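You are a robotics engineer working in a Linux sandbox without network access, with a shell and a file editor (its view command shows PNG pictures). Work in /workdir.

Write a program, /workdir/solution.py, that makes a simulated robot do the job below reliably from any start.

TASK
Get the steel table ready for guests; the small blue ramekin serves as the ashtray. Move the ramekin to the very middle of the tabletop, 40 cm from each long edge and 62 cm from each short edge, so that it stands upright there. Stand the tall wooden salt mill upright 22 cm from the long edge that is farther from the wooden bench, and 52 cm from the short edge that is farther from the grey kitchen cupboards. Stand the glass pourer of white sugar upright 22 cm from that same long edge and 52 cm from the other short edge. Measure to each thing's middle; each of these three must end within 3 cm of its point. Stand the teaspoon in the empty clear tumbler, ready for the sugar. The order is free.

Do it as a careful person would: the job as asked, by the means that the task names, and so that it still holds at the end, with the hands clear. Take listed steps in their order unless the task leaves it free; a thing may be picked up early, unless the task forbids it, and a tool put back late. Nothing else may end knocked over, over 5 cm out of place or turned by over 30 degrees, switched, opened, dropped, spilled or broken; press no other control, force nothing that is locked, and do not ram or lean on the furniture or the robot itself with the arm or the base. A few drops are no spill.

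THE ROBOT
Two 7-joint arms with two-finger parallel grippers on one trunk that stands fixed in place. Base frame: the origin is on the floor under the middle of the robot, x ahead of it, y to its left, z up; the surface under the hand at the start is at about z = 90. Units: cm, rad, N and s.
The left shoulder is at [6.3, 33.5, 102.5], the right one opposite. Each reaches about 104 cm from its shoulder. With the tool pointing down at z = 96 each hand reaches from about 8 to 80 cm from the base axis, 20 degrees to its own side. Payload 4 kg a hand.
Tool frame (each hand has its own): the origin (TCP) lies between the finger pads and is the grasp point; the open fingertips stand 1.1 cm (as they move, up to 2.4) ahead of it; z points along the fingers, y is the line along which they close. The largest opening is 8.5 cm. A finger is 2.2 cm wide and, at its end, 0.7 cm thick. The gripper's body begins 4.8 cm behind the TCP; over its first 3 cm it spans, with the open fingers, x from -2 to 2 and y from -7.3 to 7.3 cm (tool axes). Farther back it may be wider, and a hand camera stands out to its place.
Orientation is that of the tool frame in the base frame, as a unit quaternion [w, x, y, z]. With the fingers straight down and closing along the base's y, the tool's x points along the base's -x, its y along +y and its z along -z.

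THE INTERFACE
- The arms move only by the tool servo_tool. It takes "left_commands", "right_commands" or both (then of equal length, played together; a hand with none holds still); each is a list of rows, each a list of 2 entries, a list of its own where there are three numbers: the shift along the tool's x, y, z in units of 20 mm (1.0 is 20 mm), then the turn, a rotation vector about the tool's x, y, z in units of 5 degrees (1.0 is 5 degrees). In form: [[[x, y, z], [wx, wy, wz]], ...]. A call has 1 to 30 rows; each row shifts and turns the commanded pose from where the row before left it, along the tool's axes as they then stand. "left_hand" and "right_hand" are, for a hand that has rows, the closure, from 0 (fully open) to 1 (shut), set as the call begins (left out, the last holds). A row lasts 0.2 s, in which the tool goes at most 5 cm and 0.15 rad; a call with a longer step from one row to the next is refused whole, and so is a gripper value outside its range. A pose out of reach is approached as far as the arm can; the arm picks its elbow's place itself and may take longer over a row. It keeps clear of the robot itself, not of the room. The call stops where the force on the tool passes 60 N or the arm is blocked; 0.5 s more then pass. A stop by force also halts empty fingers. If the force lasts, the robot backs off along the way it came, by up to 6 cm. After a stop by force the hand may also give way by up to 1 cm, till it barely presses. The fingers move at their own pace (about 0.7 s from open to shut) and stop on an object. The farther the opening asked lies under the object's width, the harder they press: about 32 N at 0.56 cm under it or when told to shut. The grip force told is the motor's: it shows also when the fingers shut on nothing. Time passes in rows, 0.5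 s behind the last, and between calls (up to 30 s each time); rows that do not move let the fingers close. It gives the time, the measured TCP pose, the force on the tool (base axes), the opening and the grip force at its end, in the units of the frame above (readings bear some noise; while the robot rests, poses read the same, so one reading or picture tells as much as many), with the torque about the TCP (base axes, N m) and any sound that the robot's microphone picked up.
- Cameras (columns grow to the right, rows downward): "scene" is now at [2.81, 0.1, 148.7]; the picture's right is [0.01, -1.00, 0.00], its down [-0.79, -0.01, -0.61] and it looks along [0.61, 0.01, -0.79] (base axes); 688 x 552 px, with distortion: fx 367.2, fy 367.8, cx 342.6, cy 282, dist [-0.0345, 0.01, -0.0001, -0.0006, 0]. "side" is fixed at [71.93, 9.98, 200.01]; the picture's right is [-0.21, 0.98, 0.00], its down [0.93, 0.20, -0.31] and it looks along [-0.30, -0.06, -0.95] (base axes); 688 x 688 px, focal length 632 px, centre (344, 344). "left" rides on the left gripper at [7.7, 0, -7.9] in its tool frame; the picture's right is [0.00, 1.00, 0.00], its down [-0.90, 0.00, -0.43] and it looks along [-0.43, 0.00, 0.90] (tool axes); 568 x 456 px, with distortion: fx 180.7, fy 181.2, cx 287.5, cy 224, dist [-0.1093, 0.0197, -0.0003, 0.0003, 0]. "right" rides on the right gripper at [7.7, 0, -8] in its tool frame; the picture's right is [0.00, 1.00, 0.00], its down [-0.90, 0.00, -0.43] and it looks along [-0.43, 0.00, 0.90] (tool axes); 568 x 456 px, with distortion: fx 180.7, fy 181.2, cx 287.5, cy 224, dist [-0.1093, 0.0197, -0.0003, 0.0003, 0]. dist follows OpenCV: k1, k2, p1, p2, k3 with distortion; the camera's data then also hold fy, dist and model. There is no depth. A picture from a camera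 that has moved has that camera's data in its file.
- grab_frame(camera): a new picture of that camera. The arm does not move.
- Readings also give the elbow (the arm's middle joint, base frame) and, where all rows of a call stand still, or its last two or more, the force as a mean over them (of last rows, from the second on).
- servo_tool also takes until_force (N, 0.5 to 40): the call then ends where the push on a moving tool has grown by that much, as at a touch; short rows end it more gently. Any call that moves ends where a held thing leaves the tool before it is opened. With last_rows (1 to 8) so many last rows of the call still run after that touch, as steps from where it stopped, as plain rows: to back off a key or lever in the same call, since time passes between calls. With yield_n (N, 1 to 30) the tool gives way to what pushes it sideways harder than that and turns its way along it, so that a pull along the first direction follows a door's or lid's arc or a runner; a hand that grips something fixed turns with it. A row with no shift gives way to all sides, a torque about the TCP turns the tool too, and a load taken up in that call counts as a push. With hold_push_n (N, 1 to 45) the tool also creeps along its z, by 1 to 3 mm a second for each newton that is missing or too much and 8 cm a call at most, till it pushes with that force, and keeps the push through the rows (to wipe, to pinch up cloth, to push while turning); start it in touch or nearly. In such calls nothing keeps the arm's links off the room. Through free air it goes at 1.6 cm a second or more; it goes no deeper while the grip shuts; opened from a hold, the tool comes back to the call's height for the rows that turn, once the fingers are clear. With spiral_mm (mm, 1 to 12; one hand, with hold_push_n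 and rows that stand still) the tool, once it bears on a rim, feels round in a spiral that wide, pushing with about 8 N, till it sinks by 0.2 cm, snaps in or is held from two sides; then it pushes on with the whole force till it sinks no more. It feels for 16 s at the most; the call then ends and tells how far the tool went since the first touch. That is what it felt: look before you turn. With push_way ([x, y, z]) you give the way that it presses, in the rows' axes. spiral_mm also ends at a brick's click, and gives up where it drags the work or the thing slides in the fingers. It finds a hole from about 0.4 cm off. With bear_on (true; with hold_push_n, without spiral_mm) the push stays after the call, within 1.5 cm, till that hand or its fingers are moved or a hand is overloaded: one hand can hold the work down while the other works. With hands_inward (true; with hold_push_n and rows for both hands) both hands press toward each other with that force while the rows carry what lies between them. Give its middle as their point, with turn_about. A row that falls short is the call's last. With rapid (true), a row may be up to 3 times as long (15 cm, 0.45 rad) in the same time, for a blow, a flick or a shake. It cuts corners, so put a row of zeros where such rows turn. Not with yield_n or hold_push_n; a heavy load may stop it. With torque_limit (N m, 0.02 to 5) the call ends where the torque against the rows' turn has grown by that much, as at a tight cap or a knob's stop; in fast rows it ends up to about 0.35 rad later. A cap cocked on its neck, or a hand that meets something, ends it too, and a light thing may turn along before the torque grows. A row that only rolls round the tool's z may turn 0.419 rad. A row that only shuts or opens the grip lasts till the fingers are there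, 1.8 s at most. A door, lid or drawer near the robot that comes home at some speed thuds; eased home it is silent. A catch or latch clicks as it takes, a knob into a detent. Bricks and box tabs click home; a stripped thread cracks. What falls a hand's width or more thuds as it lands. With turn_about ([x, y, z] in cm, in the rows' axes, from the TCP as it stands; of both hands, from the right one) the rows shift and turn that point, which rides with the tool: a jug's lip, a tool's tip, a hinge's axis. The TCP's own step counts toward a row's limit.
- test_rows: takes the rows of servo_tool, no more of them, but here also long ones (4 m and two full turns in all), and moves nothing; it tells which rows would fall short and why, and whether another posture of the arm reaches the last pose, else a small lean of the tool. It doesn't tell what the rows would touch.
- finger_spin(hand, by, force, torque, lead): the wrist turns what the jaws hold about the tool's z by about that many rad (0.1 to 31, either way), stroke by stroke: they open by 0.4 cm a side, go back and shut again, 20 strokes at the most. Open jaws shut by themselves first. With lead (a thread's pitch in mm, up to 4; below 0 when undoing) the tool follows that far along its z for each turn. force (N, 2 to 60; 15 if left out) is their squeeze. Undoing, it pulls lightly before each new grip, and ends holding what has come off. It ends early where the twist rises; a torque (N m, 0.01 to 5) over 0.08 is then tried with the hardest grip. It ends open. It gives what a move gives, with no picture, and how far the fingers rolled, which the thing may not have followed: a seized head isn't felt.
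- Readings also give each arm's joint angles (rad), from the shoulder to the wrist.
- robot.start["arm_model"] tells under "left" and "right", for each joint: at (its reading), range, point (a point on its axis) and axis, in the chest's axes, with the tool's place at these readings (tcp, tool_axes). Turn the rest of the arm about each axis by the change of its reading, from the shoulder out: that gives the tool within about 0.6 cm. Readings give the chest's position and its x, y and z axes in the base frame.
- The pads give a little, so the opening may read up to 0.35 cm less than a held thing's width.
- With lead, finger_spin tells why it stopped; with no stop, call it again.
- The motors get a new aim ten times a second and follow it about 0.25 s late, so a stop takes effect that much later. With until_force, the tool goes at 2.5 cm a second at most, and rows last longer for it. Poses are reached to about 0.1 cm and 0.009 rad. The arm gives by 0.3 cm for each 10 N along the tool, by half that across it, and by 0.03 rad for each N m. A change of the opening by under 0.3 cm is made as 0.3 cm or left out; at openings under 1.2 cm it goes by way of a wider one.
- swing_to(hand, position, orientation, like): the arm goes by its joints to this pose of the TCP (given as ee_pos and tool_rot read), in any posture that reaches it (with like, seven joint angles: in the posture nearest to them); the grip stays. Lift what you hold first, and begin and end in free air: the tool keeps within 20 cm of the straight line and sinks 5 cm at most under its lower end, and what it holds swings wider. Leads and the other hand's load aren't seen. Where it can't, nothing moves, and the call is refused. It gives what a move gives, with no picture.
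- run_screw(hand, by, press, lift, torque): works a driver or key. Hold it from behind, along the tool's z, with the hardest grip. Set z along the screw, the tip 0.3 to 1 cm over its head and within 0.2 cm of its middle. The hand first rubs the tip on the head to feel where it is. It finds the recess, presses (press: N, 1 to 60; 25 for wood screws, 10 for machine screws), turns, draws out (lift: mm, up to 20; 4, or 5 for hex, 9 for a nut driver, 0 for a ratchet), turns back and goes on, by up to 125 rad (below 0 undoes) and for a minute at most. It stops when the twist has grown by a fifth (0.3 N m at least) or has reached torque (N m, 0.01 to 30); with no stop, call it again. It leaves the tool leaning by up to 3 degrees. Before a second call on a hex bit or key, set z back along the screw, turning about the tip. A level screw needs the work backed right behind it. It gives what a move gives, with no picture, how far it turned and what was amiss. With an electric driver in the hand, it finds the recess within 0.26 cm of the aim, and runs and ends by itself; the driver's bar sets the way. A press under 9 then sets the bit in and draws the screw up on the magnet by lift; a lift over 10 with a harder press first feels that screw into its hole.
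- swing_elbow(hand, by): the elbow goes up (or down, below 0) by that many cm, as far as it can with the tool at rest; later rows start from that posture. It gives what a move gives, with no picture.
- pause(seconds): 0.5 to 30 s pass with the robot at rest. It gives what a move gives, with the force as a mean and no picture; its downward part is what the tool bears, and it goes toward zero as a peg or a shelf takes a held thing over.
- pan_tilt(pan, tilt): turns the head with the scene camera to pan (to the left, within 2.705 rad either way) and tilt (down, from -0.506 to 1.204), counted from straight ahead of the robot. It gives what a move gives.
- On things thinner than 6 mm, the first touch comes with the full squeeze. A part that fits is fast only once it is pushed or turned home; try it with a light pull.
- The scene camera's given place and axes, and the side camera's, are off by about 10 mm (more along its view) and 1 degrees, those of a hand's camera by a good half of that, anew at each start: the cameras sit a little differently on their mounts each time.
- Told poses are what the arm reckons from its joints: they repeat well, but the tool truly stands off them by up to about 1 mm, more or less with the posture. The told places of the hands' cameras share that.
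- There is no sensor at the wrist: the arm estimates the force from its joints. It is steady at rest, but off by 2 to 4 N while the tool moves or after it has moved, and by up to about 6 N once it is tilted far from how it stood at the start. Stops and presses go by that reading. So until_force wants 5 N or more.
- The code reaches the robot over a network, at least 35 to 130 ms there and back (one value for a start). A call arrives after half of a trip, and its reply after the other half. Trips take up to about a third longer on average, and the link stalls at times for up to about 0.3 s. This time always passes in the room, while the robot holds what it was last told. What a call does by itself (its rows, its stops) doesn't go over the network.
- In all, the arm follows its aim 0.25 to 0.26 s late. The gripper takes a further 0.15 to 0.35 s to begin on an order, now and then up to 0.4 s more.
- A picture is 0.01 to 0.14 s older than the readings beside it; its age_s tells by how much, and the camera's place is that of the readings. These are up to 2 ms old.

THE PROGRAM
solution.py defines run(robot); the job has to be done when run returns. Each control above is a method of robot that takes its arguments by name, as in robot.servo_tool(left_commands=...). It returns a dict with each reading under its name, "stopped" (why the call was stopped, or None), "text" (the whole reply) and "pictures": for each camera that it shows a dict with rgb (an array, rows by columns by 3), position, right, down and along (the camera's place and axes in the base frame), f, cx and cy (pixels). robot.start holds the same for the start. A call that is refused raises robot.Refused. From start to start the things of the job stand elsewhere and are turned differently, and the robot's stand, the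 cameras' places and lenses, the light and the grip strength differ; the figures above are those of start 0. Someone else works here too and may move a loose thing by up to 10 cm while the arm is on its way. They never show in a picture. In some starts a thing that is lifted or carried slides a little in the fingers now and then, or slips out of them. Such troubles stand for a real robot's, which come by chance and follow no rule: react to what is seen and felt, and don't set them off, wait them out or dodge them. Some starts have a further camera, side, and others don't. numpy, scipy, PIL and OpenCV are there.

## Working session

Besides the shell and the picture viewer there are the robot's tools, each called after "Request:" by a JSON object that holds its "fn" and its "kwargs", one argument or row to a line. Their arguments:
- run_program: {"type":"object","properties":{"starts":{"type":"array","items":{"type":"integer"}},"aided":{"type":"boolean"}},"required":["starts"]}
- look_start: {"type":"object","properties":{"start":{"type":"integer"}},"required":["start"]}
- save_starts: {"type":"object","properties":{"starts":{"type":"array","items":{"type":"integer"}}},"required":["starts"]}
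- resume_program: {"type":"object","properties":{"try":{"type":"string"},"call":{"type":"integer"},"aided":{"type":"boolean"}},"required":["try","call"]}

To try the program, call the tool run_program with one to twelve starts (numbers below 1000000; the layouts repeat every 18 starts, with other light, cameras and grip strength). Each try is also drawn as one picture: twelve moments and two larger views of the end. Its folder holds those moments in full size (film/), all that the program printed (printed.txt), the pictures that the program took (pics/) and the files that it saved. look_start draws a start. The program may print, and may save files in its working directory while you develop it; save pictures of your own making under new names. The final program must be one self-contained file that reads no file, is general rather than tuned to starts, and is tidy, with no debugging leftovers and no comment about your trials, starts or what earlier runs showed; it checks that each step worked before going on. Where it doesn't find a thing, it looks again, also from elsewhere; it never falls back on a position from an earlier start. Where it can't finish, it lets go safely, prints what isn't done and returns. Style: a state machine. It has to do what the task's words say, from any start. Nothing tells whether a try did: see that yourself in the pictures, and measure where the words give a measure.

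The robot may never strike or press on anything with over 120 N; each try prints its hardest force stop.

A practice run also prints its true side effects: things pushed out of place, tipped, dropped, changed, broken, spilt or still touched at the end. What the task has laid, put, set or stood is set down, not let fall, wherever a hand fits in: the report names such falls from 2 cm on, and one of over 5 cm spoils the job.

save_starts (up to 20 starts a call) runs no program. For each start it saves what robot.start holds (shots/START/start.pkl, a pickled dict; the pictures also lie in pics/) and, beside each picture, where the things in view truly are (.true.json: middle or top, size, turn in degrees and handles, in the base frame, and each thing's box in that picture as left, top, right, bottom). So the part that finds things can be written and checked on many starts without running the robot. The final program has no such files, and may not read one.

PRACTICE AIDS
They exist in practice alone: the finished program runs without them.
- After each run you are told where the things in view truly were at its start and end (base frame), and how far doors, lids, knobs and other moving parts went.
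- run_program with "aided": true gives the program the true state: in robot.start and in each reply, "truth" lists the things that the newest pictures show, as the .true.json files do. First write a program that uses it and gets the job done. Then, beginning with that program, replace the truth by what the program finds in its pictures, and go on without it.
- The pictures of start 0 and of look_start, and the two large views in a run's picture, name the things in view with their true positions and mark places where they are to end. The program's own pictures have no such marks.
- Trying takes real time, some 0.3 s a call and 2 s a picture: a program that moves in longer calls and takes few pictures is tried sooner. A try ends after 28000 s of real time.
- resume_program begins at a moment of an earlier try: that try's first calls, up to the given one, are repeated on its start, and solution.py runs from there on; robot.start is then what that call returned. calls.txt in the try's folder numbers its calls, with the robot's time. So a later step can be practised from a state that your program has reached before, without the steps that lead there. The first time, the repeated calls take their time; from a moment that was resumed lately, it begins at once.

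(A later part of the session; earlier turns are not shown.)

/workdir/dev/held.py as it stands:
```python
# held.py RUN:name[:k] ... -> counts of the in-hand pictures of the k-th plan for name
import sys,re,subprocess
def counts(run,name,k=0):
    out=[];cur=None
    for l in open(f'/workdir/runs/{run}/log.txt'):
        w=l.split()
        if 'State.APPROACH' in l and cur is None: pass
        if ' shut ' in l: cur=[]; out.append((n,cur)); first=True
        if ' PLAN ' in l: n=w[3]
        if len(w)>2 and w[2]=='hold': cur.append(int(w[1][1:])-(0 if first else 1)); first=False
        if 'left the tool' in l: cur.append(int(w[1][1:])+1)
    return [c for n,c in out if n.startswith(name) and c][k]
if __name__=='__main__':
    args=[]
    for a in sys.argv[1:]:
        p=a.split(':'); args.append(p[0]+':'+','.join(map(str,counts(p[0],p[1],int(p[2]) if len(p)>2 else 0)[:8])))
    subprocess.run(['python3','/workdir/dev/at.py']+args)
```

```bash
cd /workdir; cat dev/p3_arms.py dev/p4_plan.py
```

```text
# ---------------------------------------------------------------- the arms

FREE_STEP, CARRY_STEP = 3.2, 1.8  # cm in a servo row


def fingertip(opening):
    """How far the fingertips stand ahead of the TCP."""
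    return math.sqrt(5.7 ** 2 - (opening / 2 - 0.52) ** 2) - 3.25


def hand_balls(opening):
    """Balls (x, y, z, radius) in the tool frame that cover fingers, gripper, cameras and wrist."""
    tip, half = fingertip(opening), opening / 2
    pairs = [(0, half + 0.5, tip - 1.0, 1.2), (0, half + 0.9, tip - 3.0, 1.4), (0, half + 1.5, tip - 5.3, 1.8),
             (0, 3.9 + 0.18 * opening, -7, 2.1), (0, 1.8, -7, 2.4), (5, 2.7, -16, 2.8)]
    singles = [(0, 0, -10, 4.3), (0, 0, -14, 4.6), (0, 0, -19, 5), (0, 0, -24, 5), (0, 0, -30, 5.5), (8, 0, -9, 2.6)]
    return np.array([(x, sign * y, z, r) for x, y, z, r in pairs for sign in (-1, 1)] + singles, float)


class Arm:
    """One arm: its readings, a model of its reach, and its moves."""

    def __init__(self, link, name):
        self.link, self.name, self.side = link, name, 1 if name == "left" else -1
        model = link.robot.start["arm_model"][name]
        shoulder, elbow, wrist = (np.array(model["point"][k]) for k in (1, 3, 5))
        self.shoulder = shoulder + link.readings["chest position"]
        self.lengths = [np.linalg.norm(a - b) for a, b in ((shoulder, elbow), (elbow, wrist), (wrist, model["tcp"]))]
        self.yaw = -self.side * math.pi
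        self.park = np.array([25, 60 * self.side, 122, 0.95 * self.side, 0.2])

    @property
    def opening(self):
        return self.link.readings[self.name + "_width"]

    @property
    def axes(self):
        w, x, y, z = self.link.readings[self.name + "_tool_rot"]
        return Rotation.from_quat([x, y, z, w]).as_matrix()

    @property
    def pose(self):
        axes = self.axes
        yaw = self.yaw + wrap(math.atan2(axes[0, 1], -axes[1, 1]) - self.yaw)
        lean = math.atan2(axes[:, 2] @ heading(yaw), -axes[2, 2])
        return np.array([*self.link.readings[self.name + "_ee_pos"], yaw, lean])

    def balls(self):
        """Balls in the base frame that cover the whole arm as it stands."""
        hand = hand_balls(self.opening)
        centres, elbow = placed(hand, self.pose), np.array(self.link.readings[self.name + "_elbow"])
        wrist = backed_off(self.pose, self.lengths[2])[:3]
        links = np.concatenate([np.linspace(self.shoulder, elbow, 9), np.linspace(elbow, wrist, 8)])
        return np.column_stack([np.concatenate([centres, links]), np.append(hand[:, 3], [6.0] * len(links))])

    def strain(self, poses):
        """How near the joints come to their ends along paths of poses, elbow up: 0 is easy, above 1 out of reach."""
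        upper, fore, hand = self.lengths
        axes = axes_of(poses)
        line = poses[..., :3] - hand * axes[..., 2] - self.shoulder
        span = np.linalg.norm(line, axis=-1, keepdims=True)
        along = line / span
        hinge = unit(np.cross(UP, along))
        rise = np.arccos(np.clip((upper ** 2 + span ** 2 - fore ** 2) / (2 * upper * span), -1, 1))
        forearm = unit(line - upper * (np.cos(rise) * along + np.sin(rise) * np.cross(along, hinge)))
        bend = np.cross(forearm, axes[..., 2])

        def turn(start, end, about):
            angle = np.arctan2(np.sum(np.cross(start, end) * about, -1), np.sum(start * end, -1))
            return np.abs(np.unwrap(angle, axis=-1))

        pitch = np.arctan2(np.linalg.norm(bend, axis=-1), np.sum(forearm * axes[..., 2], -1))
        ranges = ((span[..., 0], 66, 72.3), (span[..., 0], 32, 25.5), (np.hypot(line[..., 0], line[..., 1]), 20, 8),
                  (pitch, 1.7, 2.03), (pitch, 0.5, 0.12), (turn(hinge, bend, forearm), 1.5, 2.7),
                  (turn(bend, -axes[..., 1], axes[..., 2]), 2.2, 2.95))
        return np.max([np.maximum((value - easy) / (end - easy), 0) for value, easy, end in ranges], (0, -1))

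    def rows(self, poses):
        """The servo rows that lead from the measured pose through the given ones."""
        rows, place, axes = [], self.pose[:3], self.axes
        for pose, next_axes in zip(poses, axes_of(poses)):
            turn = Rotation.from_matrix(axes.T @ next_axes).as_rotvec()
            rows.append([((pose[:3] - place) @ axes / 2).tolist(), (turn / math.radians(5)).tolist()])
            place, axes = pose[:3], next_axes
        return rows

    def can_follow(self, waypoints):
        """Asks the robot whether the arm gets through the waypoints."""
        poses, last = [], self.pose
        for pose in waypoints:
            poses += list(np.linspace(last, pose, 2 + int(np.abs(pose - last)[3:].max() / 0.6))[1:])
            last = pose
        try:
            reply = self.link.robot.test_rows(**{self.name + "_commands": self.rows(np.array(poses[:30]))})
        except self.link.robot.Refused:
            return True
        return "would fall short" not in reply["text"]

    def move(self, goal, step=FREE_STEP, **options):
        return self.link.move({self: goal}, step, **options)

    def set_opening(self, opening):
        closure = float(np.clip(1 - opening / WIDE_OPEN, 0, 1))
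        self.link.call("servo_tool", **{self.name + "_commands": [[[0, 0, 0], [0, 0, 0]]], self.name + "_hand": closure})


class Link:
    """The robot, with its latest readings."""

    def __init__(self, robot):
        self.robot, self.readings = robot, dict(robot.start)
        self.mounts = {camera: np.zeros(6) for camera in ("left", "right", "scene")}
        self.arms = [Arm(self, "left"), Arm(self, "right")]

    def call(self, control, **arguments):
        reply = getattr(self.robot, control)(**arguments)
        self.readings.update(reply)
        return reply

    def view(self, camera):
        picture = self.call("grab_frame", camera=camera)["pictures"][camera]
        return View(camera, picture, self.mounts, self.readings.get(camera + "_width", WIDE_OPEN))

    def turn_head(self, pan, tilt):
        self.call("pan_tilt", pan=pan, tilt=tilt)
        return self.view("scene")

    def move(self, goals, step=FREE_STEP, **options):
        """Moves arms straight to their goal poses, easing in and out. Returns why that stopped, or None."""
        def rows_needed():
            gaps = [goal - arm.pose for arm, goal in goals.items()]
            return max(max(np.linalg.norm(g[:3]) / step, np.linalg.norm(g[3:]) / 0.085) for g in gaps)

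        for calls_left in range(math.ceil((rows_needed() + 0.01) / 28), 0, -1):
            count = min(math.ceil(rows_needed() / calls_left) + 2, 30)
            speed = np.minimum(np.minimum(np.arange(count), np.arange(count)[::-1]) + 1, 3)
            shares = np.cumsum(speed)[:, None] / speed.sum() / calls_left
            rows = {arm.name + "_commands": arm.rows(arm.pose + shares * (goal - arm.pose))
                    for arm, goal in goals.items()}
            stopped = self.call("servo_tool", **rows, **options)["stopped"]
            for arm in goals:
                arm.yaw = arm.pose[3]
            if stopped:
                return stopped
        gaps = [goal - arm.pose for arm, goal in goals.items()]
        return "fell short" if any(np.linalg.norm(g[:3]) > 1.0 or np.abs(g[3:]).max() > 0.06 for g in gaps) else None


# ---------------------------------------------------------------- planning

HOVER = 9.0
CARRY_HEIGHTS = (3.5, 7.5, 12.0, 16.5, 21.0)
LONGEST_LEG = 14.0
GRIP_POINTS = {MILL: (14.2, 0.0), POURER: (10.6, 0.0), RAMEKIN: (4.5, 4.15)}  # height, and how far off its axis
LYING_GRIP_POINTS = {MILL: 2.5, POURER: 2.0, SPOON: 4.5}  # from the middle toward the end that is to be on top
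OPENINGS = {MILL: 8.5, POURER: 8.5, RAMEKIN: 3.6, SPOON: 4.0}
HELD_WIDTHS = {MILL: (3.5, 5.9), POURER: (4.5, 7.1), RAMEKIN: (0.3, 1.6), SPOON: (0.3, 1.6)}


@dataclass(frozen=True)
class Grip:
    """A way to take a thing: the hand's lean, and which wall (ramekin) or which way round (a lying thing)."""
    lean: float
    side: int
    cost: float


@dataclass(frozen=True)
class Hold:
    """How a thing sits in a hand: its middle in the tool frame, whether both head the same way, and its pitch."""
    offset: np.ndarray
    way: int
    pitch: float

    @classmethod
    def between(cls, tool, thing):
        way = 1 if math.cos(thing[3] - tool[3]) > 0 else -1
        return cls((thing[:3] - tool[:3]) @ axes_of(tool), way, thing[4] - way * tool[4])

    def thing_poses(self, tools):
        turned = tools[..., 3:] * [1, self.way] + [math.pi * (self.way < 0), self.pitch]
        return np.concatenate([tools[..., :3] + axes_of(tools) @ self.offset, turned], -1)

    def tool_poses(self, things):
        tools = things.copy()
        tools[..., 3:] = (things[..., 3:] - [math.pi * (self.way < 0), self.pitch]) * [1, self.way]
        tools[..., :3] -= axes_of(tools) @ self.offset
        return tools


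@dataclass
class Plan:
    name: str
    arm: Arm
    grip: Grip
    hold: Hold
    grasp: np.ndarray
    release: np.ndarray
    cost: float
    approach: list = None
    carry: list = None


def grips_for(name, sighting):
    if sighting.lying:
        leans, best, weight = ((-12, 0, 12, 24), 0.2, 20) if name == SPOON else ((12, 24), 0.4, 10)
    else:
        leans, best, weight = (12, 20, 28, 36), 0.4, 10
    sides = (1, -1) if sighting.lying or name == RAMEKIN else (1,)
    return [Grip(lean, side, weight * (lean - best) ** 2) for lean in np.radians(leans) for side in sides]


def grasp_poses(name, sighting, grip, yaws, table):
    """Tool poses that take a thing: a standing one with each of the headings, a lying one across its length."""
    if not sighting.lying:
        height, aside = GRIP_POINTS[name]
        places = np.append(sighting.xy, table.z + height) + grip.side * aside * heading(yaws + math.pi / 2)
        return np.column_stack([places, yaws, np.full(len(yaws), grip.lean)])
    toward, back = sighting.pose[3] + math.pi * (name != SPOON), LYING_GRIP_POINTS[name]
    tip, sin = fingertip(np.mean(HELD_WIDTHS[name])), math.sin(grip.lean)
    height = table.z + tip * math.cos(grip.lean) + 1.1 * abs(sin)
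    if name == SPOON:
        back += (tip - 1.5) * sin
    else:
        height = max(height + 0.4, sighting.pose[2])
    place = np.append(sighting.xy, height) - back * heading(toward)
    return np.array([[*place, toward + math.pi * (grip.side < 0), grip.side * grip.lean]])


def hold_at(grasp, sighting):
    thing = sighting.pose if sighting.lying else np.array([*sighting.pose[:3], grasp[3], sighting.pose[4]])
    return Hold.between(grasp, thing)


def load_balls(name, hold):
    """Balls in the tool frame that cover the held thing."""
    shape = SHAPES[name]
    if name == SPOON:
        balls = np.array([(6, 0, 0, 1.0), (4, 0, 0, 1.2), (1.5, 0, 0, 0.7), (-1, 0, 0, 0.7)])
    else:
        along, turn = grid_of(np.linspace(-1, 1, int(shape.height / 4) + 2) * (shape.height / 2 - 1), full_circle(8)).T
        radius = shape.radius - 0.8
        balls = np.column_stack([along, radius * np.cos(turn), radius * np.sin(turn), np.ones(len(turn))])
    tool = np.zeros(5)
    return np.column_stack([placed(balls, hold.thing_poses(tool)) @ axes_of(tool), balls[:, 3]])


def hangs(thing):
    """Whether a pose is that of the spoon with its bowl down."""
    return thing[4] < -0.7


def entry_pose(hold, release):
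    """From where the held thing goes straight to its release pose."""
    thing = hold.thing_poses(release)
    if hangs(thing):
        return shifted(release, unit(UP - axes_of(thing)[:, 0]) * (SHAPES[TUMBLER].height + 2.5))
    return shifted(release, CARRY_HEIGHTS[0] * UP)


def sampled(waypoints, count):
    """Evenly spaced poses along each leg of paths given as arrays (..., waypoint, 5)."""
    shares = np.linspace(0, 1, count)[:, None]
    legs = waypoints[..., :-1, None, :] * (1 - shares) + waypoints[..., 1:, None, :] * shares
    return legs.reshape(waypoints.shape[:-2] + (-1, 5))


def simplified(waypoints):
    """Drops the waypoints that lie on the straight way between their neighbours."""
    kept = [waypoints[0]]
    for pose, following in zip(waypoints[1:], waypoints[2:]):
        line = np.linspace(kept[-1], following, 201)
        if np.abs((line - pose) * [1, 1, 1, 20, 20]).max(1).min() > 0.3:
            kept.append(pose)
    return kept + [waypoints[-1]]


def short_legs(waypoints):
    """The waypoints after the first, with further ones wherever a leg is long."""
    return [pose for start, end in zip(waypoints, waypoints[1:])
            for pose in np.linspace(start, end, 2 + int(np.linalg.norm((end - start)[:3]) / LONGEST_LEG))[1:]]


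class Planner:
    """Chooses hand, grip and ways that keep the arm within its reach and everything clear of other things."""

    def __init__(self, tabletop, least_gap):
        self.tabletop, self.table, self.least_gap = tabletop, tabletop.table, least_gap

    def cost(self, arm, waypoints, balls, without=(), count=12, grounded=False):
        """The cost of paths (..., waypoint, 5); infinite where they can't be taken.

        On grounded paths the fingers may come down to the table."""
        poses = sampled(np.asarray(waypoints), count)
        centres = placed(balls, poses)
        gaps = np.min(self.tabletop.gap(centres, without) - balls[:, 3], -1)
        aloft = balls[:, 3] > (2 if grounded else 0)
        gaps = np.minimum(gaps, np.min(centres[..., aloft, 2] - balls[aloft, 3], -1) - self.table.z + 0.5)
        tight, strain = np.maximum(4 - gaps, 0) ** 2, arm.strain(poses)
        cost = tight.max(-1) + tight.mean(-1) + 6 * strain ** 2
        return np.where((gaps.min(-1) < self.least_gap) | (strain > 1), np.inf, cost)

    def travel(self, arm, goal):
        """Waypoints for the empty hand from where it is to a pose, over the top of everything, or None."""
        start, routes = arm.pose, []
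        for turns, level, eased in itertools.product((-1, 0, 1), self.table.z + np.array([27, 23, 18]), (0, 1)):
            end = np.array([*goal[:3], start[3] + wrap(goal[3] - start[3]) + turns * 2 * math.pi, goal[4]])
            rise, sink = (shifted(pose, max(level - pose[2], 0) * UP) for pose in (start, end))
            for pose in (rise, sink)[:2 * eased]:
                pose[4] += 0.3 * unit(pose[:2] - arm.shoulder[:2]) @ heading(pose[3])[:2]
            half = (rise + sink) / 2
            for place, lean in itertools.product((half[:3], [42, 20 * arm.side, level]), (half[4], 0.0, 0.35, -0.35)):
                routes.append([start, rise, np.array([*place, half[3], lean]), sink, end])
        routes = np.array(routes)
        legs = np.diff(routes, axis=1)
        costs = (self.cost(arm, routes, hand_balls(WIDE_OPEN)) + 0.03 * np.linalg.norm(legs[..., :3], axis=-1).sum(-1)
                 + 0.5 * np.abs(legs[..., 3:]).sum((1, 2)) + 0.3 * np.maximum(self.table.z + 27 - routes[:, 2, 2], 0))
        return simplified(routes[costs.argmin()])[1:] if np.isfinite(costs.min()) else None

    def carry(self, arm, name, hold, start, release):
        """The cost of the cheapest way for a held thing to its entry pose, as low as it can be, and its waypoints."""
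        load, entry = load_balls(name, hold), entry_pose(hold, release)
        balls = np.concatenate([hand_balls(HELD_WIDTHS[name][1]), load])
        floor = start[2] - (hull_points(name, hold.thing_poses(start))[:, 2].min() - self.table.z)
        corners = self.table.to_base(grid_of(np.arange(-35.0, 0, 7), np.arange(-49.0, 50, 7), [0.0]))[:, :2]
        corners = np.vstack([(start[:2] + entry[:2]) / 2, corners])
        first, second = (np.linalg.norm(corners - pose[:2], axis=1) + 0.1 for pose in (start, entry))
        detour = first + second - first[0] - second[0]
        corners, first, second, detour = (values[detour < 30] for values in (corners, first, second, detour))
        tilted = abs(entry[4] - start[4]) > 0.3
        best = np.inf, None
        for lift, turns, late in itertools.product(CARRY_HEIGHTS, (0, -1, 1), (False, True)[:1 + tilted]):
            end = np.array([*entry[:3], start[3] + wrap(entry[3] - start[3]) + turns * 2 * math.pi, entry[4]])
            base = (0.5 if name == SPOON else 2.0) * (lift - CARRY_HEIGHTS[0]) + abs(end[3] - start[3])
            if base >= best[0] or abs(end[3] - start[3]) > 5.5:
                continue
            rise, sink = (shifted(pose, max(floor + lift - pose[2], 0) * UP) for pose in (start, end))
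            middles = rise + (sink - rise) * (first / (first + second))[:, None]
            middles[:, :2] = corners
            if late:
                middles[:, 2::2] = rise[2::2]
            routes = np.array([[rise, middle, sink] for middle in middles])
            aloft = (first + second) * (middles[:, 2] - rise[2]) + second * (sink[2] - rise[2])
            costs = self.cost(arm, routes, balls, (name,), 18) + 0.2 * detour + 0.5 * (detour > 0) + 0.004 * aloft
            costs += base + self.cost(arm, [[start, rise], [sink, end]], balls, (name,), grounded=True).max() / 4
            if costs.min() < best[0]:
                best = costs.min(), simplified([start, *routes[costs.argmin()], end])
        return best

    def release_costs(self, arm, name, hold, releases):
        """The costs of coming down to each release pose and backing off from it."""
        hand = hand_balls(OPENINGS[name])
        paths = np.array([[backed_off(pose, HOVER), pose, entry_pose(hold, pose)] for pose in releases])
        if not hangs(hold.thing_poses(releases[0])):
            return self.cost(arm, paths, np.concatenate([hand, load_balls(name, hold)]), (name,), 6, True)
        return (self.cost(arm, paths, hand, (name, TUMBLER), 6, True)
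                + self.cost(arm, paths[:, 1:], hand[4:], (name,), 6, True) / 2)

    def route(self, plan, start):
        """Completes a plan with the way for its thing from a pose on; tells whether there is one."""
        cost, waypoints = self.carry(plan.arm, plan.name, plan.hold, start, plan.release)
        if waypoints is not None:
            plan.cost, plan.carry, plan.release[3] = plan.cost + cost, short_legs(waypoints), waypoints[-1][3]
        return waypoints is not None

    def plan(self, name, targets, arms):
        """The best whole plan for taking a thing to one of the target poses, or None."""
        sighting, drafts, plans = self.tabletop.things[name], [], []
        for arm, grip in itertools.product(arms, grips_for(name, sighting)):
            grasps = grasp_poses(name, sighting, grip, full_circle(24), self.table)
            hold = hold_at(grasps[0], sighting)
            releases = hold.tool_poses(targets)
            paths = [[backed_off(pose, HOVER), pose] for pose in grasps]
            costs = (self.cost(arm, paths, hand_balls(OPENINGS[name]), (name,), 6, True)[:, None]
                     + self.release_costs(arm, name, hold, releases) + grip.cost)
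            for index in np.argsort(costs + np.abs(wrap(grasps[:, None, 3] - releases[:, 3])), None)[:9:4]:
                i, j = np.unravel_index(index, costs.shape)
                if np.isfinite(costs[i, j]):
                    drafts.append(Plan(name, arm, grip, hold, grasps[i].copy(), releases[j].copy(), costs[i, j]))
        for draft in sorted(drafts, key=lambda d: d.cost):
            draft.approach = self.travel(draft.arm, backed_off(draft.grasp, HOVER))
            if draft.approach is not None:
                draft.grasp[3] = draft.approach[-1][3]
                plans += [draft] * self.route(draft, draft.grasp)
            if len(plans) >= 5:
                break
        return first_followed(plans)

    def replan(self, plan, targets):
        """The best new plan for taking a thing that is already held to one of the target poses, or None."""
        arm, releases = plan.arm, plan.hold.tool_poses(targets)
        start, costs = arm.pose, self.release_costs(arm, plan.name, plan.hold, releases)
        way = np.abs(wrap(releases[:, 3] - start[3])) + 0.2 * np.linalg.norm(releases[:, :2] - start[:2], axis=1)
        drafts = [Plan(plan.name, arm, plan.grip, plan.hold, start, releases[k].copy(), costs[k], [])
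                  for k in np.argsort(costs + way)[:16:3] if np.isfinite(costs[k])]
        return first_followed([draft for draft in drafts if self.route(draft, start)])


def first_followed(plans):
    """The cheapest plan that the robot itself finds within its reach."""
    for plan in sorted(plans, key=lambda p: p.cost):
        waypoints = [*plan.approach, *simplified([plan.grasp, *plan.carry]), plan.release]
        if plan.arm.can_follow([*waypoints, backed_off(plan.release, HOVER)]):
            return plan
    return None
```

```bash
cd /workdir; cat dev/p5_job.py dev/debug.py
```

```text
# ---------------------------------------------------------------- the job

SURVEY_STOPS = ((38, 30, 123, -math.pi / 2, 0.0), (44, 24, 126, 0.0, 0.56), (52, 29, 126, 0.0, 0.56),
                (40, 32, 126, 0.0, 0.56))  # for the left hand; the right one mirrors it
LOOKOUTS = ((40, 36, 120, 0.0, 0.3), (42, 14, 120, 0.0, 0.3), (60, 22, 120, 0.0, 0.6), (30, 22, 120, 0.0, 0.1))
HEAD_AHEAD, HEAD_TURNS = (0.0, 0.9), ((0.45, 0.95), (-0.45, 0.95))
MOST_TRIES = 6


class Tabletop:
    """What is known of the table: where it stands, the job's things on it, and the clutter."""

    def __init__(self, table):
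        self.table, self.things, self.spoon_home, self.clutter = table, {}, False, None

    @property
    def missing(self):
        return [name for name in SHAPES if name not in self.things and not (name == SPOON and self.spoon_home)]

    def goal(self, name):
        return self.table.to_base([*GOALS[name], 0])[:2]

    def is_done(self, name, tolerance=1.6):
        if name == SPOON:
            return self.spoon_home and TUMBLER in self.things
        sighting = self.things.get(name)
        return bool(sighting and not sighting.lying and np.linalg.norm(sighting.xy - self.goal(name)) < tolerance)

    def gap(self, points, without):
        """The distance from points to the nearest thing or clutter."""
        gap = self.clutter.distance(points) if self.clutter else np.full(points.shape[:-1], 99.0)
        for name, sighting in self.things.items():
            if name not in without:
                gap = np.minimum(gap, body_distance(name, sighting.pose, points))
                if name == TUMBLER and self.spoon_home:
                    gap = np.minimum(gap, body_distance(name, sighting.pose, points - 5 * UP) - 2)
        return gap

    def targets(self, name):
        """The poses in which a thing may be let go at its goal."""
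        if name == SPOON:
            return np.concatenate([spoon_in_tumbler(self.things[TUMBLER], self.table, full_circle(24), [slant],
                                                    [4 * math.tan(slant)], [0]) for slant in (0.3, 0.42)])
        return resting_poses(name, self.goal(name), full_circle(24), self.table)

    def spare_targets(self, name, near):
        """Poses at a few free spots near a point, where a thing is in nobody's way."""
        spots = np.append(near, self.table.z + 3) + grid_of(*[np.arange(-30.0, 31, 3)] * 2, [0.0])
        room = SHAPES[name].height / 2 if name == SPOON else SHAPES[name].radius
        free = (self.table.margin(spots) > room + 2) & (self.gap(spots, (name,)) > room + 3)
        for other in GOALS.keys() - {name}:
            if self.is_done(other) or np.linalg.norm(self.goal(name) - near) > 1:
                continue
            free &= np.linalg.norm(spots[:, :2] - self.goal(other), axis=1) > room + 8
        spots = spots[free, :2]
        nearest = spots[np.argsort(np.linalg.norm(spots - near, axis=1))[:31:6]]
        return resting_poses(name, nearest, full_circle(24), self.table)

    def spots(self, name, reach):
        """The free spots of the table, within reach of where a thing was last seen."""
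        spots = self.table.to_base(grid_of(np.arange(-39.5, 30, 0.6), np.arange(-61.5, 62, 0.6), [1.0]))
        if name in self.things:
            spots = spots[np.linalg.norm(spots[:, :2] - self.things[name].xy, axis=1) < reach]
        return spots[self.clutter.distance(spots) > 0, :2] if self.clutter else spots[:, :2]

    def look_for(self, names, evidences, reach=np.inf):
        """Sightings of those things that the views show, where they were or within reach of there."""
        seen, near = {}, {}

        def accept(name, sighting):
            seen[name] = sighting
            for evidence in evidences:
                if name != TUMBLER:
                    evidence.hide(hull_points(name, sighting.pose))

        for name in names:
            near[name] = best_of(refine(name, e, self.things[name].pose) for e in evidences if name in self.things)
            if near[name].score > SHAPES[name].least_score + 0.08:
                accept(name, near[name])
        for name in [name for name in names if name not in seen]:
            spots, least = self.spots(name, reach), SHAPES[name].least_score
            for other in seen.values():
                spots = spots[np.linalg.norm(spots - other.xy, axis=1) > 4]
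            found = best_of(search(name, e, spots, self.table) for e in evidences)
            if max(found.score, near[name].score) < least and name in (MILL, POURER) and reach == np.inf:
                found = best_of(search(name, e, spots[::2], self.table, lying=True) for e in evidences)
            if found.score > max(least, near[name].score + 0.1):
                accept(name, found)
            elif near[name].score > 0.7 * least:
                accept(name, near[name])
        debug(None, "seen", {name: seen.get(name) for name in names})
        return seen

    def shows_spoon_home(self, evidence):
        poses = spoon_in_tumbler(self.things[TUMBLER], self.table, full_circle(48), np.arange(0.4, 0.8, 0.06),
                                 (1.5, 2.0, 2.5), np.arange(-1.5, 1.6, 0.5))
        debug(None, "home", best_pose(SPOON, evidence, poses))
        return best_pose(SPOON, evidence, poses).score > 0.25


class State(Enum):
    MEASURE = auto()
    SURVEY = auto()
    LOOK_AGAIN = auto()
    CHOOSE = auto()
    APPROACH = auto()
    AIM = auto()
    GRIP = auto()
    CARRY = auto()
    REROUTE = auto()
    SET_DOWN = auto()
    LET_GO = auto()
    FINISH = auto()
    END = auto()


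class Job:
    """The state machine; each state's method does one step, checks it and returns the next state."""

    def __init__(self, robot):
        self.link = Link(robot)
        self.arms = self.link.arms
        self.top = self.plan = self.cloud = None
        self.tries = dict.fromkeys((RAMEKIN, SPOON, MILL, POURER), 0)
        self.looks = self.reroutes = 0
        self.firm = True

    def run(self):
        state = State.MEASURE
        while state is not State.END:
            debug(self, state)
            state = getattr(self, state.name.lower())()

    # -- helpers

    def evidence(self, camera):
        evidence = Evidence(self.link.view(camera), self.top.table)
        for arm in self.arms:
            if arm.name != camera:
                evidence.hide_balls(arm.balls())
        return evidence

    def disturbed(self, evidences, names):
        """Notes which of the things stand elsewhere now, and tells whether there are any."""
        seen = self.top.look_for([name for name in names if name in self.top.things], evidences, 12)
        moved = {name: sighting for name, sighting in seen.items()
                 if np.linalg.norm(sighting.xy - self.top.things[name].xy) > 1.6}
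        self.top.things.update(moved)
        return bool(moved)

    def holding(self):
        least, most = HELD_WIDTHS[self.plan.name]
        return least < self.plan.arm.opening < most

    def slid(self, evidence):
        """Measures how the held thing sits in the fingers, and tells whether that has changed."""
        plan, tool = self.plan, self.plan.arm.pose
        across, deep, turn = grid_of(np.arange(-2, 2.1, 0.5), np.arange(-1, 5.1, 0.5), np.arange(-6, 7) * 0.07).T
        axes = axes_of(tool)
        tools = tool + np.column_stack([np.outer(across, axes[:, 0]) + np.outer(deep, axes[:, 2]), 0 * turn, turn])
        scores = score_poses(plan.name, evidence, plan.hold.thing_poses(tools))
        change = np.sqrt(across ** 2 + deep ** 2 + (10 * turn) ** 2)
        best = np.argmax(scores - 0.02 * change)
        debug(self, "hold", across[best], deep[best], round(math.degrees(turn[best])), round(scores[best], 2), round(scores[change < 0.8].max(), 2))
        return False

    def travel(self, arm, goal):
        route = Planner(self.top, -1.0).travel(arm, goal)
        if route is None:
            route = [shifted(arm.pose, max(self.top.table.z + 27 - arm.pose[2], 0) * UP), goal]
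        return next(filter(None, map(arm.move, route)), None)

    def park(self):
        for arm in self.arms:
            if np.linalg.norm(arm.pose[:3] - arm.park[:3]) > 3:
                self.travel(arm, arm.park)

    # -- states

    def measure(self):
        """Finds the tabletop, the cameras' mounting errors and the clutter from a few views of each hand."""
        link = self.link
        views = [View(arm.name, link.robot.start["pictures"][arm.name], link.mounts) for arm in self.arms]
        for stop in SURVEY_STOPS:
            link.move({arm: np.multiply(stop, [1, arm.side, 1, arm.side, 1]) for arm in self.arms})
            views += [link.view(arm.name) for arm in self.arms]
        link.move({arm: arm.park for arm in self.arms})
        views.append(link.turn_head(*HEAD_AHEAD))
        table, confirmed = fit_table(views, guess_table(views[-1]), link.mounts)
        if not confirmed:
            views += [link.turn_head(*turn) for turn in (*HEAD_TURNS, HEAD_AHEAD)]
            table, confirmed = fit_table(views, guess_table(views[-1]), link.mounts)
        debug(self, "table", table.middle, table.yaw, confirmed)
        if not confirmed:
            print("The tabletop's edges were not found.")
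            return State.FINISH
        self.cloud = np.concatenate([stereo_points(views[k], [views[k + 2], views[k + 4]], table) for k in (4, 5)])
        self.top = Tabletop(table)
        return State.SURVEY

    def survey(self):
        """Takes the hands out of the way and looks the whole table over."""
        self.park()
        top, self.looks = self.top, 0
        names = [name for name in SHAPES if not (name == SPOON and top.spoon_home)]
        top.things = top.look_for(names, [self.evidence("scene")])
        return State.LOOK_AGAIN if top.missing else State.CHOOSE

    def look_again(self):
        """Looks for missing things with the head turned, then with the hands' cameras from above."""
        top = self.top
        if self.looks == 0:
            evidences = []
            for turn in HEAD_TURNS:
                self.link.turn_head(*turn)
                evidences.append(self.evidence("scene"))
            self.link.turn_head(*HEAD_AHEAD)
        else:
            arm = self.arms[self.looks % 2]
            self.park()
            self.travel(arm, np.multiply(LOOKOUTS[(self.looks - 1) // 2], [1, arm.side, 1, arm.side, 1]))
            evidences = [self.evidence(arm.name)]
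        for evidence, name in itertools.product(evidences, top.things.keys() - {TUMBLER}):
            evidence.hide(hull_points(name, top.things[name].pose))
        top.things.update(top.look_for(top.missing, evidences))
        if SPOON in top.missing and TUMBLER in top.things and self.looks:
            top.spoon_home = top.shows_spoon_home(evidences[0])
        self.looks += 1
        if top.missing and self.looks <= 2 * len(LOOKOUTS):
            return State.LOOK_AGAIN
        self.park()
        return State.CHOOSE

    def choose(self):
        """Picks the next thing to move; where all are blocked, one goes to a spare spot."""
        top = self.top
        if top.clutter is None:
            top.clutter = Clutter(self.cloud, top.things, top.table)
        waiting = [name for name, tries in self.tries.items()
                   if tries < MOST_TRIES and name in top.things and not top.is_done(name)
                   and (name != SPOON or TUMBLER in top.things)]
        for least_gap, spare in ((0.6, False), (-0.4, False), (0.6, True)):
            plans = []
            for name in waiting:
                targets = top.spare_targets(name, top.things[name].xy) if spare else top.targets(name)
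                plan = Planner(top, least_gap).plan(name, targets, self.arms) if len(targets) else None
                plans += [plan] if plan else []
                if plan and plan.cost < 20:
                    break
            if plans:
                self.plan = min(plans, key=lambda p: p.cost)
                self.tries[self.plan.name] += 1
                self.reroutes, self.firm = 0, True
                debug(self, self.plan)
                return State.APPROACH
        return State.FINISH

    def approach(self):
        """Brings the open hand over the thing, with a look round before it sinks."""
        plan, arm = self.plan, self.plan.arm
        if arm.move(plan.approach.pop(0)):
            return State.SURVEY
        if not plan.approach:
            return State.AIM
        if len(plan.approach) == 1 and self.disturbed([self.evidence(arm.name), self.evidence("scene")], SHAPES):
            return State.SURVEY
        return State.APPROACH

    def aim(self):
        """Measures the thing from close by, twice on the way in, and brings the fingers round it."""
        plan, arm, top = self.plan, self.plan.arm, self.top
        for distance in (HOVER, 5.5):
            hand = self.evidence(arm.name)
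            sighting = top.look_for([plan.name], [hand], 12).get(plan.name)
            if sighting is None and distance == HOVER:
                return State.SURVEY
            if sighting is not None:
                before, top.things[plan.name] = top.things[plan.name], sighting
                if np.linalg.norm(sighting.xy - before.xy) > 1.6 or abs(wrap(sighting.pose[3] - before.pose[3])) > 0.3:
                    return State.LET_GO
                grasp = grasp_poses(plan.name, sighting, plan.grip, plan.grasp[3:4], top.table)[0]
                plan.grasp = np.array([*grasp[:3], plan.grasp[3] + wrap(grasp[3] - plan.grasp[3]), grasp[4]])
            if distance == HOVER:
                if self.disturbed([hand, self.evidence("scene")], SHAPES.keys() - {plan.name}):
                    return State.SURVEY
                arm.set_opening(OPENINGS[plan.name])
                if arm.move(backed_off(plan.grasp, 5.5), 1.5):
                    return State.LET_GO
        return State.GRIP

    def grip(self):
        """Goes in gently and shuts the fingers; for the spoon they first feel for the table."""
        plan, arm = self.plan, self.plan.arm
        if plan.name == SPOON:
            arm.move(shifted(plan.grasp, 0.8 * UP), 0.5, until_force=9)
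            arm.move(shifted(plan.grasp, -0.9 * UP), 0.12, until_force=6)
        else:
            arm.move(plan.grasp, 0.5, until_force=9)
        debug(self, "down", plan.grasp)
        if np.linalg.norm(arm.pose[:3] - plan.grasp[:3]) > 0.9:
            return State.LET_GO
        self.link.view(arm.name)
        arm.set_opening(0)
        debug(self, "shut")
        if not self.holding():
            return State.LET_GO
        self.slid(self.evidence(arm.name))
        del self.top.things[plan.name]
        plan.carry.insert(0, shifted(arm.pose, 2 * UP))
        return State.CARRY

    def carry(self):
        """One leg of the way, then a look at the load and at the other things."""
        plan, arm = self.plan, self.plan.arm
        stopped = arm.move(plan.carry.pop(0), CARRY_STEP)
        debug(self, "leg", stopped)
        evidences = [self.evidence(arm.name), self.evidence("scene")]
        if not self.holding():
            return State.LET_GO
        slid = self.slid(evidences[0])
        for evidence in evidences:
            evidence.hide(hull_points(plan.name, plan.hold.thing_poses(arm.pose)))
        if self.disturbed(evidences, SHAPES) or slid or stopped:
            return State.REROUTE
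        return State.CARRY if plan.carry else State.SET_DOWN

    def reroute(self):
        """Finds a new way for the held thing: to its goal, or else to a spare spot."""
        top, plan = self.top, self.plan
        self.reroutes += 1
        here = plan.hold.thing_poses(plan.arm.pose)[:2]
        choices = [top.targets(plan.name)] * (self.firm and self.reroutes < 4) + [top.spare_targets(plan.name, here)]
        for targets, least_gap in itertools.product(choices * (self.reroutes < 7), (0.6, -1.0)):
            new_plan = Planner(top, least_gap).replan(plan, targets) if len(targets) else None
            if new_plan:
                self.plan = new_plan
                debug(self, self.plan)
                return State.CARRY
        lowest = hull_points(plan.name, plan.hold.thing_poses(plan.arm.pose))[:, 2].min()
        plan.release = shifted(plan.arm.pose, (top.table.z - lowest) * UP)
        return State.SET_DOWN

    def set_down(self):
        """Lowers the thing till it stands on the table, or the spoon to the tumbler's bottom."""
        plan, arm = self.plan, self.plan.arm
        if hangs(plan.hold.thing_poses(plan.release)):
            stopped = arm.move(plan.release, 0.5, until_force=8)
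            self.link.view(arm.name)
        else:
            stopped = arm.move(shifted(plan.release, -1.2 * UP), 0.25, until_force=7)
        debug(self, "set", plan.release, stopped)
        self.top.things[plan.name] = Sighting(plan.hold.thing_poses(arm.pose))
        return State.LET_GO

    def let_go(self):
        """Opens the fingers, backs off, and looks whether the spoon stands in the tumbler."""
        plan, arm, top = self.plan, self.plan.arm, self.top
        arm.set_opening(OPENINGS[plan.name])
        arm.move(backed_off(arm.pose, HOVER), 1.5)
        arm.set_opening(WIDE_OPEN)
        hand = self.evidence(arm.name)
        if plan.name == SPOON and SPOON in top.things and hangs(top.things[SPOON].pose):
            del top.things[SPOON]
            top.things.update(top.look_for([TUMBLER], [hand], 12))
            top.spoon_home = top.shows_spoon_home(hand)
        return State.SURVEY

    def finish(self):
        undone = [name for name in self.tries if not (self.top and self.top.is_done(name, 2.6))]
        print("Not done: " + ", ".join(undone) if undone else "The table is ready.")
        return State.END


def run(robot):
    Job(robot).run()


LOG = open("log.txt", "w")
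JOB = []


def debug(job, *what):
    np.set_printoptions(precision=2, suppress=True, linewidth=220)
    if job: JOB[:] = [job]
    if not JOB: return
    job = JOB[0]
    def short(w):
        if isinstance(w, dict): return " ".join("%s%s" % (k[:3], short(v)) for k, v in w.items())
        if isinstance(w, Sighting): return "(%.1f %.1f%s s%.2f)" % (*w.xy, " %.0f/%.0f" % tuple(np.degrees(w.pose[3:])) if w.pose[4] < 1.5 else "", w.score)
        if isinstance(w, Plan): return "PLAN %s %s lean %.0f side %d cost %.1f grasp %s release %s legs %d top %.1f" % (w.name, w.arm.name, math.degrees(w.grip.lean), w.grip.side, w.cost, w.grasp, w.release, len(w.carry), max(c[2] for c in w.carry) - w.grasp[2])
        if isinstance(w, str): return w.replace("the commanded pose now lies on the row's line, as far along as the tool got", "").replace("the force on the tool changed by as much as was asked", "touch")
        return str(w)
    r = job.link.readings
    tail = ""
    if job.plan and isinstance(what[0], str) and what[0] in ("down", "shut", "leg", "set"):
        n = job.plan.arm.name
        tail = "| at %s F %s w %s" % (job.plan.arm.pose, r[n + "_wrist_force"], r[n + "_width"])
    extra = [l for l in r.get("text", "").split("\n") if "sound" in l or "heard" in l or "out of reach" in l]
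    print("%6.1f" % r["time"], "#%d" % job.link.count, *[short(w) for w in what], tail, *extra, file=LOG, flush=True)


_call = Link.call
Link.count = 0
def _counted(self, control, **arguments):
    self.count += 1
    return _call(self, control, **arguments)
Link.call = _counted
```

```bash
cd /workdir; cat dev/replay.py dev/data.py dev/t_plan.py dev/t_slide.py dev/at.py
```

```text
from data import *; import json
from PIL import Image
ALL=('p0_head','p1_camera','p2_things','p3_arms','p4_plan','p5_job')
def pic(path):
    d=json.load(open(path[:-4]+'.json')); d['rgb']=np.array(Image.open(path).convert('RGB')); return d
def load_run(G,run):
    fs=[f for f in sorted(glob.glob(f'/workdir/runs/{run}/pics/*.png')) if 'side' not in f and not f.endswith('000_scene.png')]
    c=f'/workdir/runs/{run}/cal.pkl'
    mounts={c:np.zeros(6) for c in ('left','right','scene')}
    V=[G['View'](f.split('_')[-1][:-4],pic(f),mounts) for f in fs[:11]]
    if os.path.exists(c): tv,m=pickle.load(open(c,'rb')); mounts.update(m); return fs,V,G['Table'](*tv),mounts
    t,ok=G['fit_table'](V,G['guess_table'](V[10]),mounts)
    pickle.dump(([*t.middle[:2],t.yaw,t.z],mounts),open(c,'wb'))
    return fs,V,t,mounts
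def things(G,s):
    T=truth(s); t=G['Table'](0,0,0,90.)
    return {n:G['Sighting'](G['resting_poses'](n,np.array(T[n]['centre'][:2]),[np.radians(T[n]['yaw'])],t)[0]) for n in ('salt mill','ramekin','sugar pourer','tumbler','teaspoon')}
import pickle, glob, os, sys, numpy as np
def lib(parts=('p0_head','p1_camera','p2_things')):
    g={'__name__':'__main__'}
    for p in parts:
        f=f'/workdir/dev/{p}.py'
        if os.path.exists(f): exec(compile(open(f).read(),f,'exec'),g)
    return g
def truth(s):
    import json
    T={}
    for f in glob.glob(f'/workdir/shots/{s%18}/pics/*.true.json'):
        for t in json.load(open(f))['things']: T[t['name']]=t
    return T
STARTS=[19,20,21,23,25,26,29,32,33,34]
def log(s): return pickle.load(open(f'/workdir/runs/004_start{s}/log.pkl','rb'))
from replay import *; import time
G=lib(ALL); G['debug']=lambda *a:None; globals().update(G)
np.set_printoptions(precision=1,suppress=True,linewidth=200)
class Rb:
    Refused=RuntimeError
    def test_rows(s,**k): return {'text':''}
def setup(s,shake=0):
    T=truth(s); t=Table(*T['steel table']['top'][:2],0,90.)
    rb=Rb(); rb.start=pickle.load(open(f'/workdir/shots/{s%18}/start.pkl','rb')); job=Job(rb); link=job.link
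    for a in link.arms:
        q=Rotation.from_matrix(axes_of(a.park)).as_quat(); link.readings[a.name+'_ee_pos']=a.park[:3]; link.readings[a.name+'_tool_rot']=[q[3],*q[:3]]; a.yaw=a.park[3]
    top=job.top=Tabletop(t); top.things=things(G,s)
    rng=np.random.default_rng(s); a=rng.uniform(0,7,20000); r=np.sqrt(rng.uniform(0,1,20000)); c=np.c_[np.cos(a),np.sin(a),0*a]
    pts=t.to_base(np.vstack([c*11.8+(3.5,20.4,8),c*r[:,None]*11+(-8,41,18),rng.uniform((1,-56,3),(32,-11,3.1),(60000,3))]))
    top.clutter=Clutter(pts,top.things,t)
    while shake:
        n=list(SHAPES)[rng.integers(5)] if shake==1 else MILL; p=top.things[n].pose.copy(); p[:2]+=rng.uniform(4,10)*heading(rng.uniform(0,7))[:2]; p[3]+=rng.uniform(-.5,.5)
        if shake==2: p=resting_poses(n,p[:2],[rng.uniform(0,7)],t,True)[0]
        H=hull_points(n,p)
        if top.gap(H,(n,)).min()>1.5 and t.margin(H).min()>1: top.things[n]=Sighting(p); break
    return job
if __name__=='__main__':
  for s in eval(sys.argv[1]):
    job=setup(s,int(sys.argv[2]) if len(sys.argv)>2 else 0); top=job.top; out=[]; t0=time.time()
    while job.choose()==State.APPROACH:
        p=job.plan; end=p.hold.thing_poses(p.release)
        if hangs(end): del top.things[SPOON]; top.spoon_home=True
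        else: top.things[p.name]=Sighting(end)
        out.append(f"{p.name[:3]}{'' if top.is_done(p.name) else '*SPARE'} {p.arm.name[0]}{np.degrees(p.grip.lean):.0f}/{p.grip.side} up{p.carry[0][2]-p.grasp[2]:.0f} c{p.cost:.0f}")
    left=[n for n in job.tries if not top.is_done(n)]
    print(s,' | '.join(out),'STUCK %s'%left if left else '',round(time.time()-t0))
from replay import *
from held import counts
G=lib(ALL); G['debug']=lambda *a:None; globals().update(G)
import re
def picfile(run,c):
    calls=[l.split() for l in open(f'/workdir/runs/{run}/calls.txt') if 'test_rows' not in l]
    fs=[f for f in sorted(glob.glob(f'/workdir/runs/{run}/pics/*.png')) if not f.split('/')[-1].startswith('000')]
    grabs=[i+1 for i,x in enumerate(calls) if 'grab_frame' in x]
    return fs[min(range(len(grabs)),key=lambda i:abs(grabs[i]-c))]
def seqs(run):
    out=[]
    for l in open(f'/workdir/runs/{run}/log.txt'):
        w=l.split()
        if ' PLAN ' in l: m=re.search(r'PLAN (.*) (left|right) lean (\S+) side (\S+)',l)
        if ' shut ' in l:
            cur=[]; first=True; p=np.array(re.search(r'at \[(.*?)\]',l).group(1).split(),float); out.append((m.group(1),m.group(2),int(m.group(4)),p,float(w[w.index('w')+1]),cur))
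        if len(w)>2 and w[2]=='hold': cur.append(picfile(run,int(w[1][1:])-(0 if first else 1))); first=False
    return [o for o in out if len(o[-1])>1]
if __name__=='__main__':
  for run in sys.argv[1:]:
    _,_,t,mounts=load_run(G,run)
    for name,cam,side,p,w,fs in seqs(run):
        if name==SPOON: continue
        xy=p[:2]-side*GRIP_POINTS[name][1]*heading(p[3]+np.pi/2)[:2]
        pose=resting_poses(name,xy,[0.],t)[0]
        V=[View(cam,pic(f),mounts,w) for f in fs]
        a=Likeness(V[0],hull_points(name,pose))
        print(run[-2:],name[:3],*['%.2f'%a.match(v) for v in V[1:]],end=' | ')
    print()
# at.py RUN:count,count,... ... : hand pictures at debug counts (#n), cropped -> /tmp/a.png
import sys,glob,re
from PIL import Image
rows=[]
for a in sys.argv[1:]:
    run,cs=a.split(':'); calls=[l.split() for l in open(f'/workdir/runs/{run}/calls.txt')]
    real=[int(c[0]) for c in calls if 'test_rows' not in c]
    fs=sorted(glob.glob(f'/workdir/runs/{run}/pics/*.png')); fs=[f for f in fs if not f.split('/')[-1].startswith('000')]
    grabs=[i+1 for i,c in enumerate([c for c in calls if 'test_rows' not in c]) if 'grab_frame' in c]
    row=[]
    for c in cs.split(','):
        full=c.endswith('f'); c=int(c.rstrip('f')); k=min(range(len(grabs)),key=lambda i:abs(grabs[i]-c)); im=Image.open(fs[k]).convert('RGB')
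        row.append(im.resize((250,200)) if full or 'scene' in fs[k] else im.crop((207,100,367,300)))
    rows.append(row)
W=Image.new('RGB',(max(sum(i.width for i in r) for r in rows),200*len(rows)))
for k,r in enumerate(rows):
    x=0
    for i in r: W.paste(i,(x,200*k)); x+=i.width
W.save('/tmp/a.png')
```

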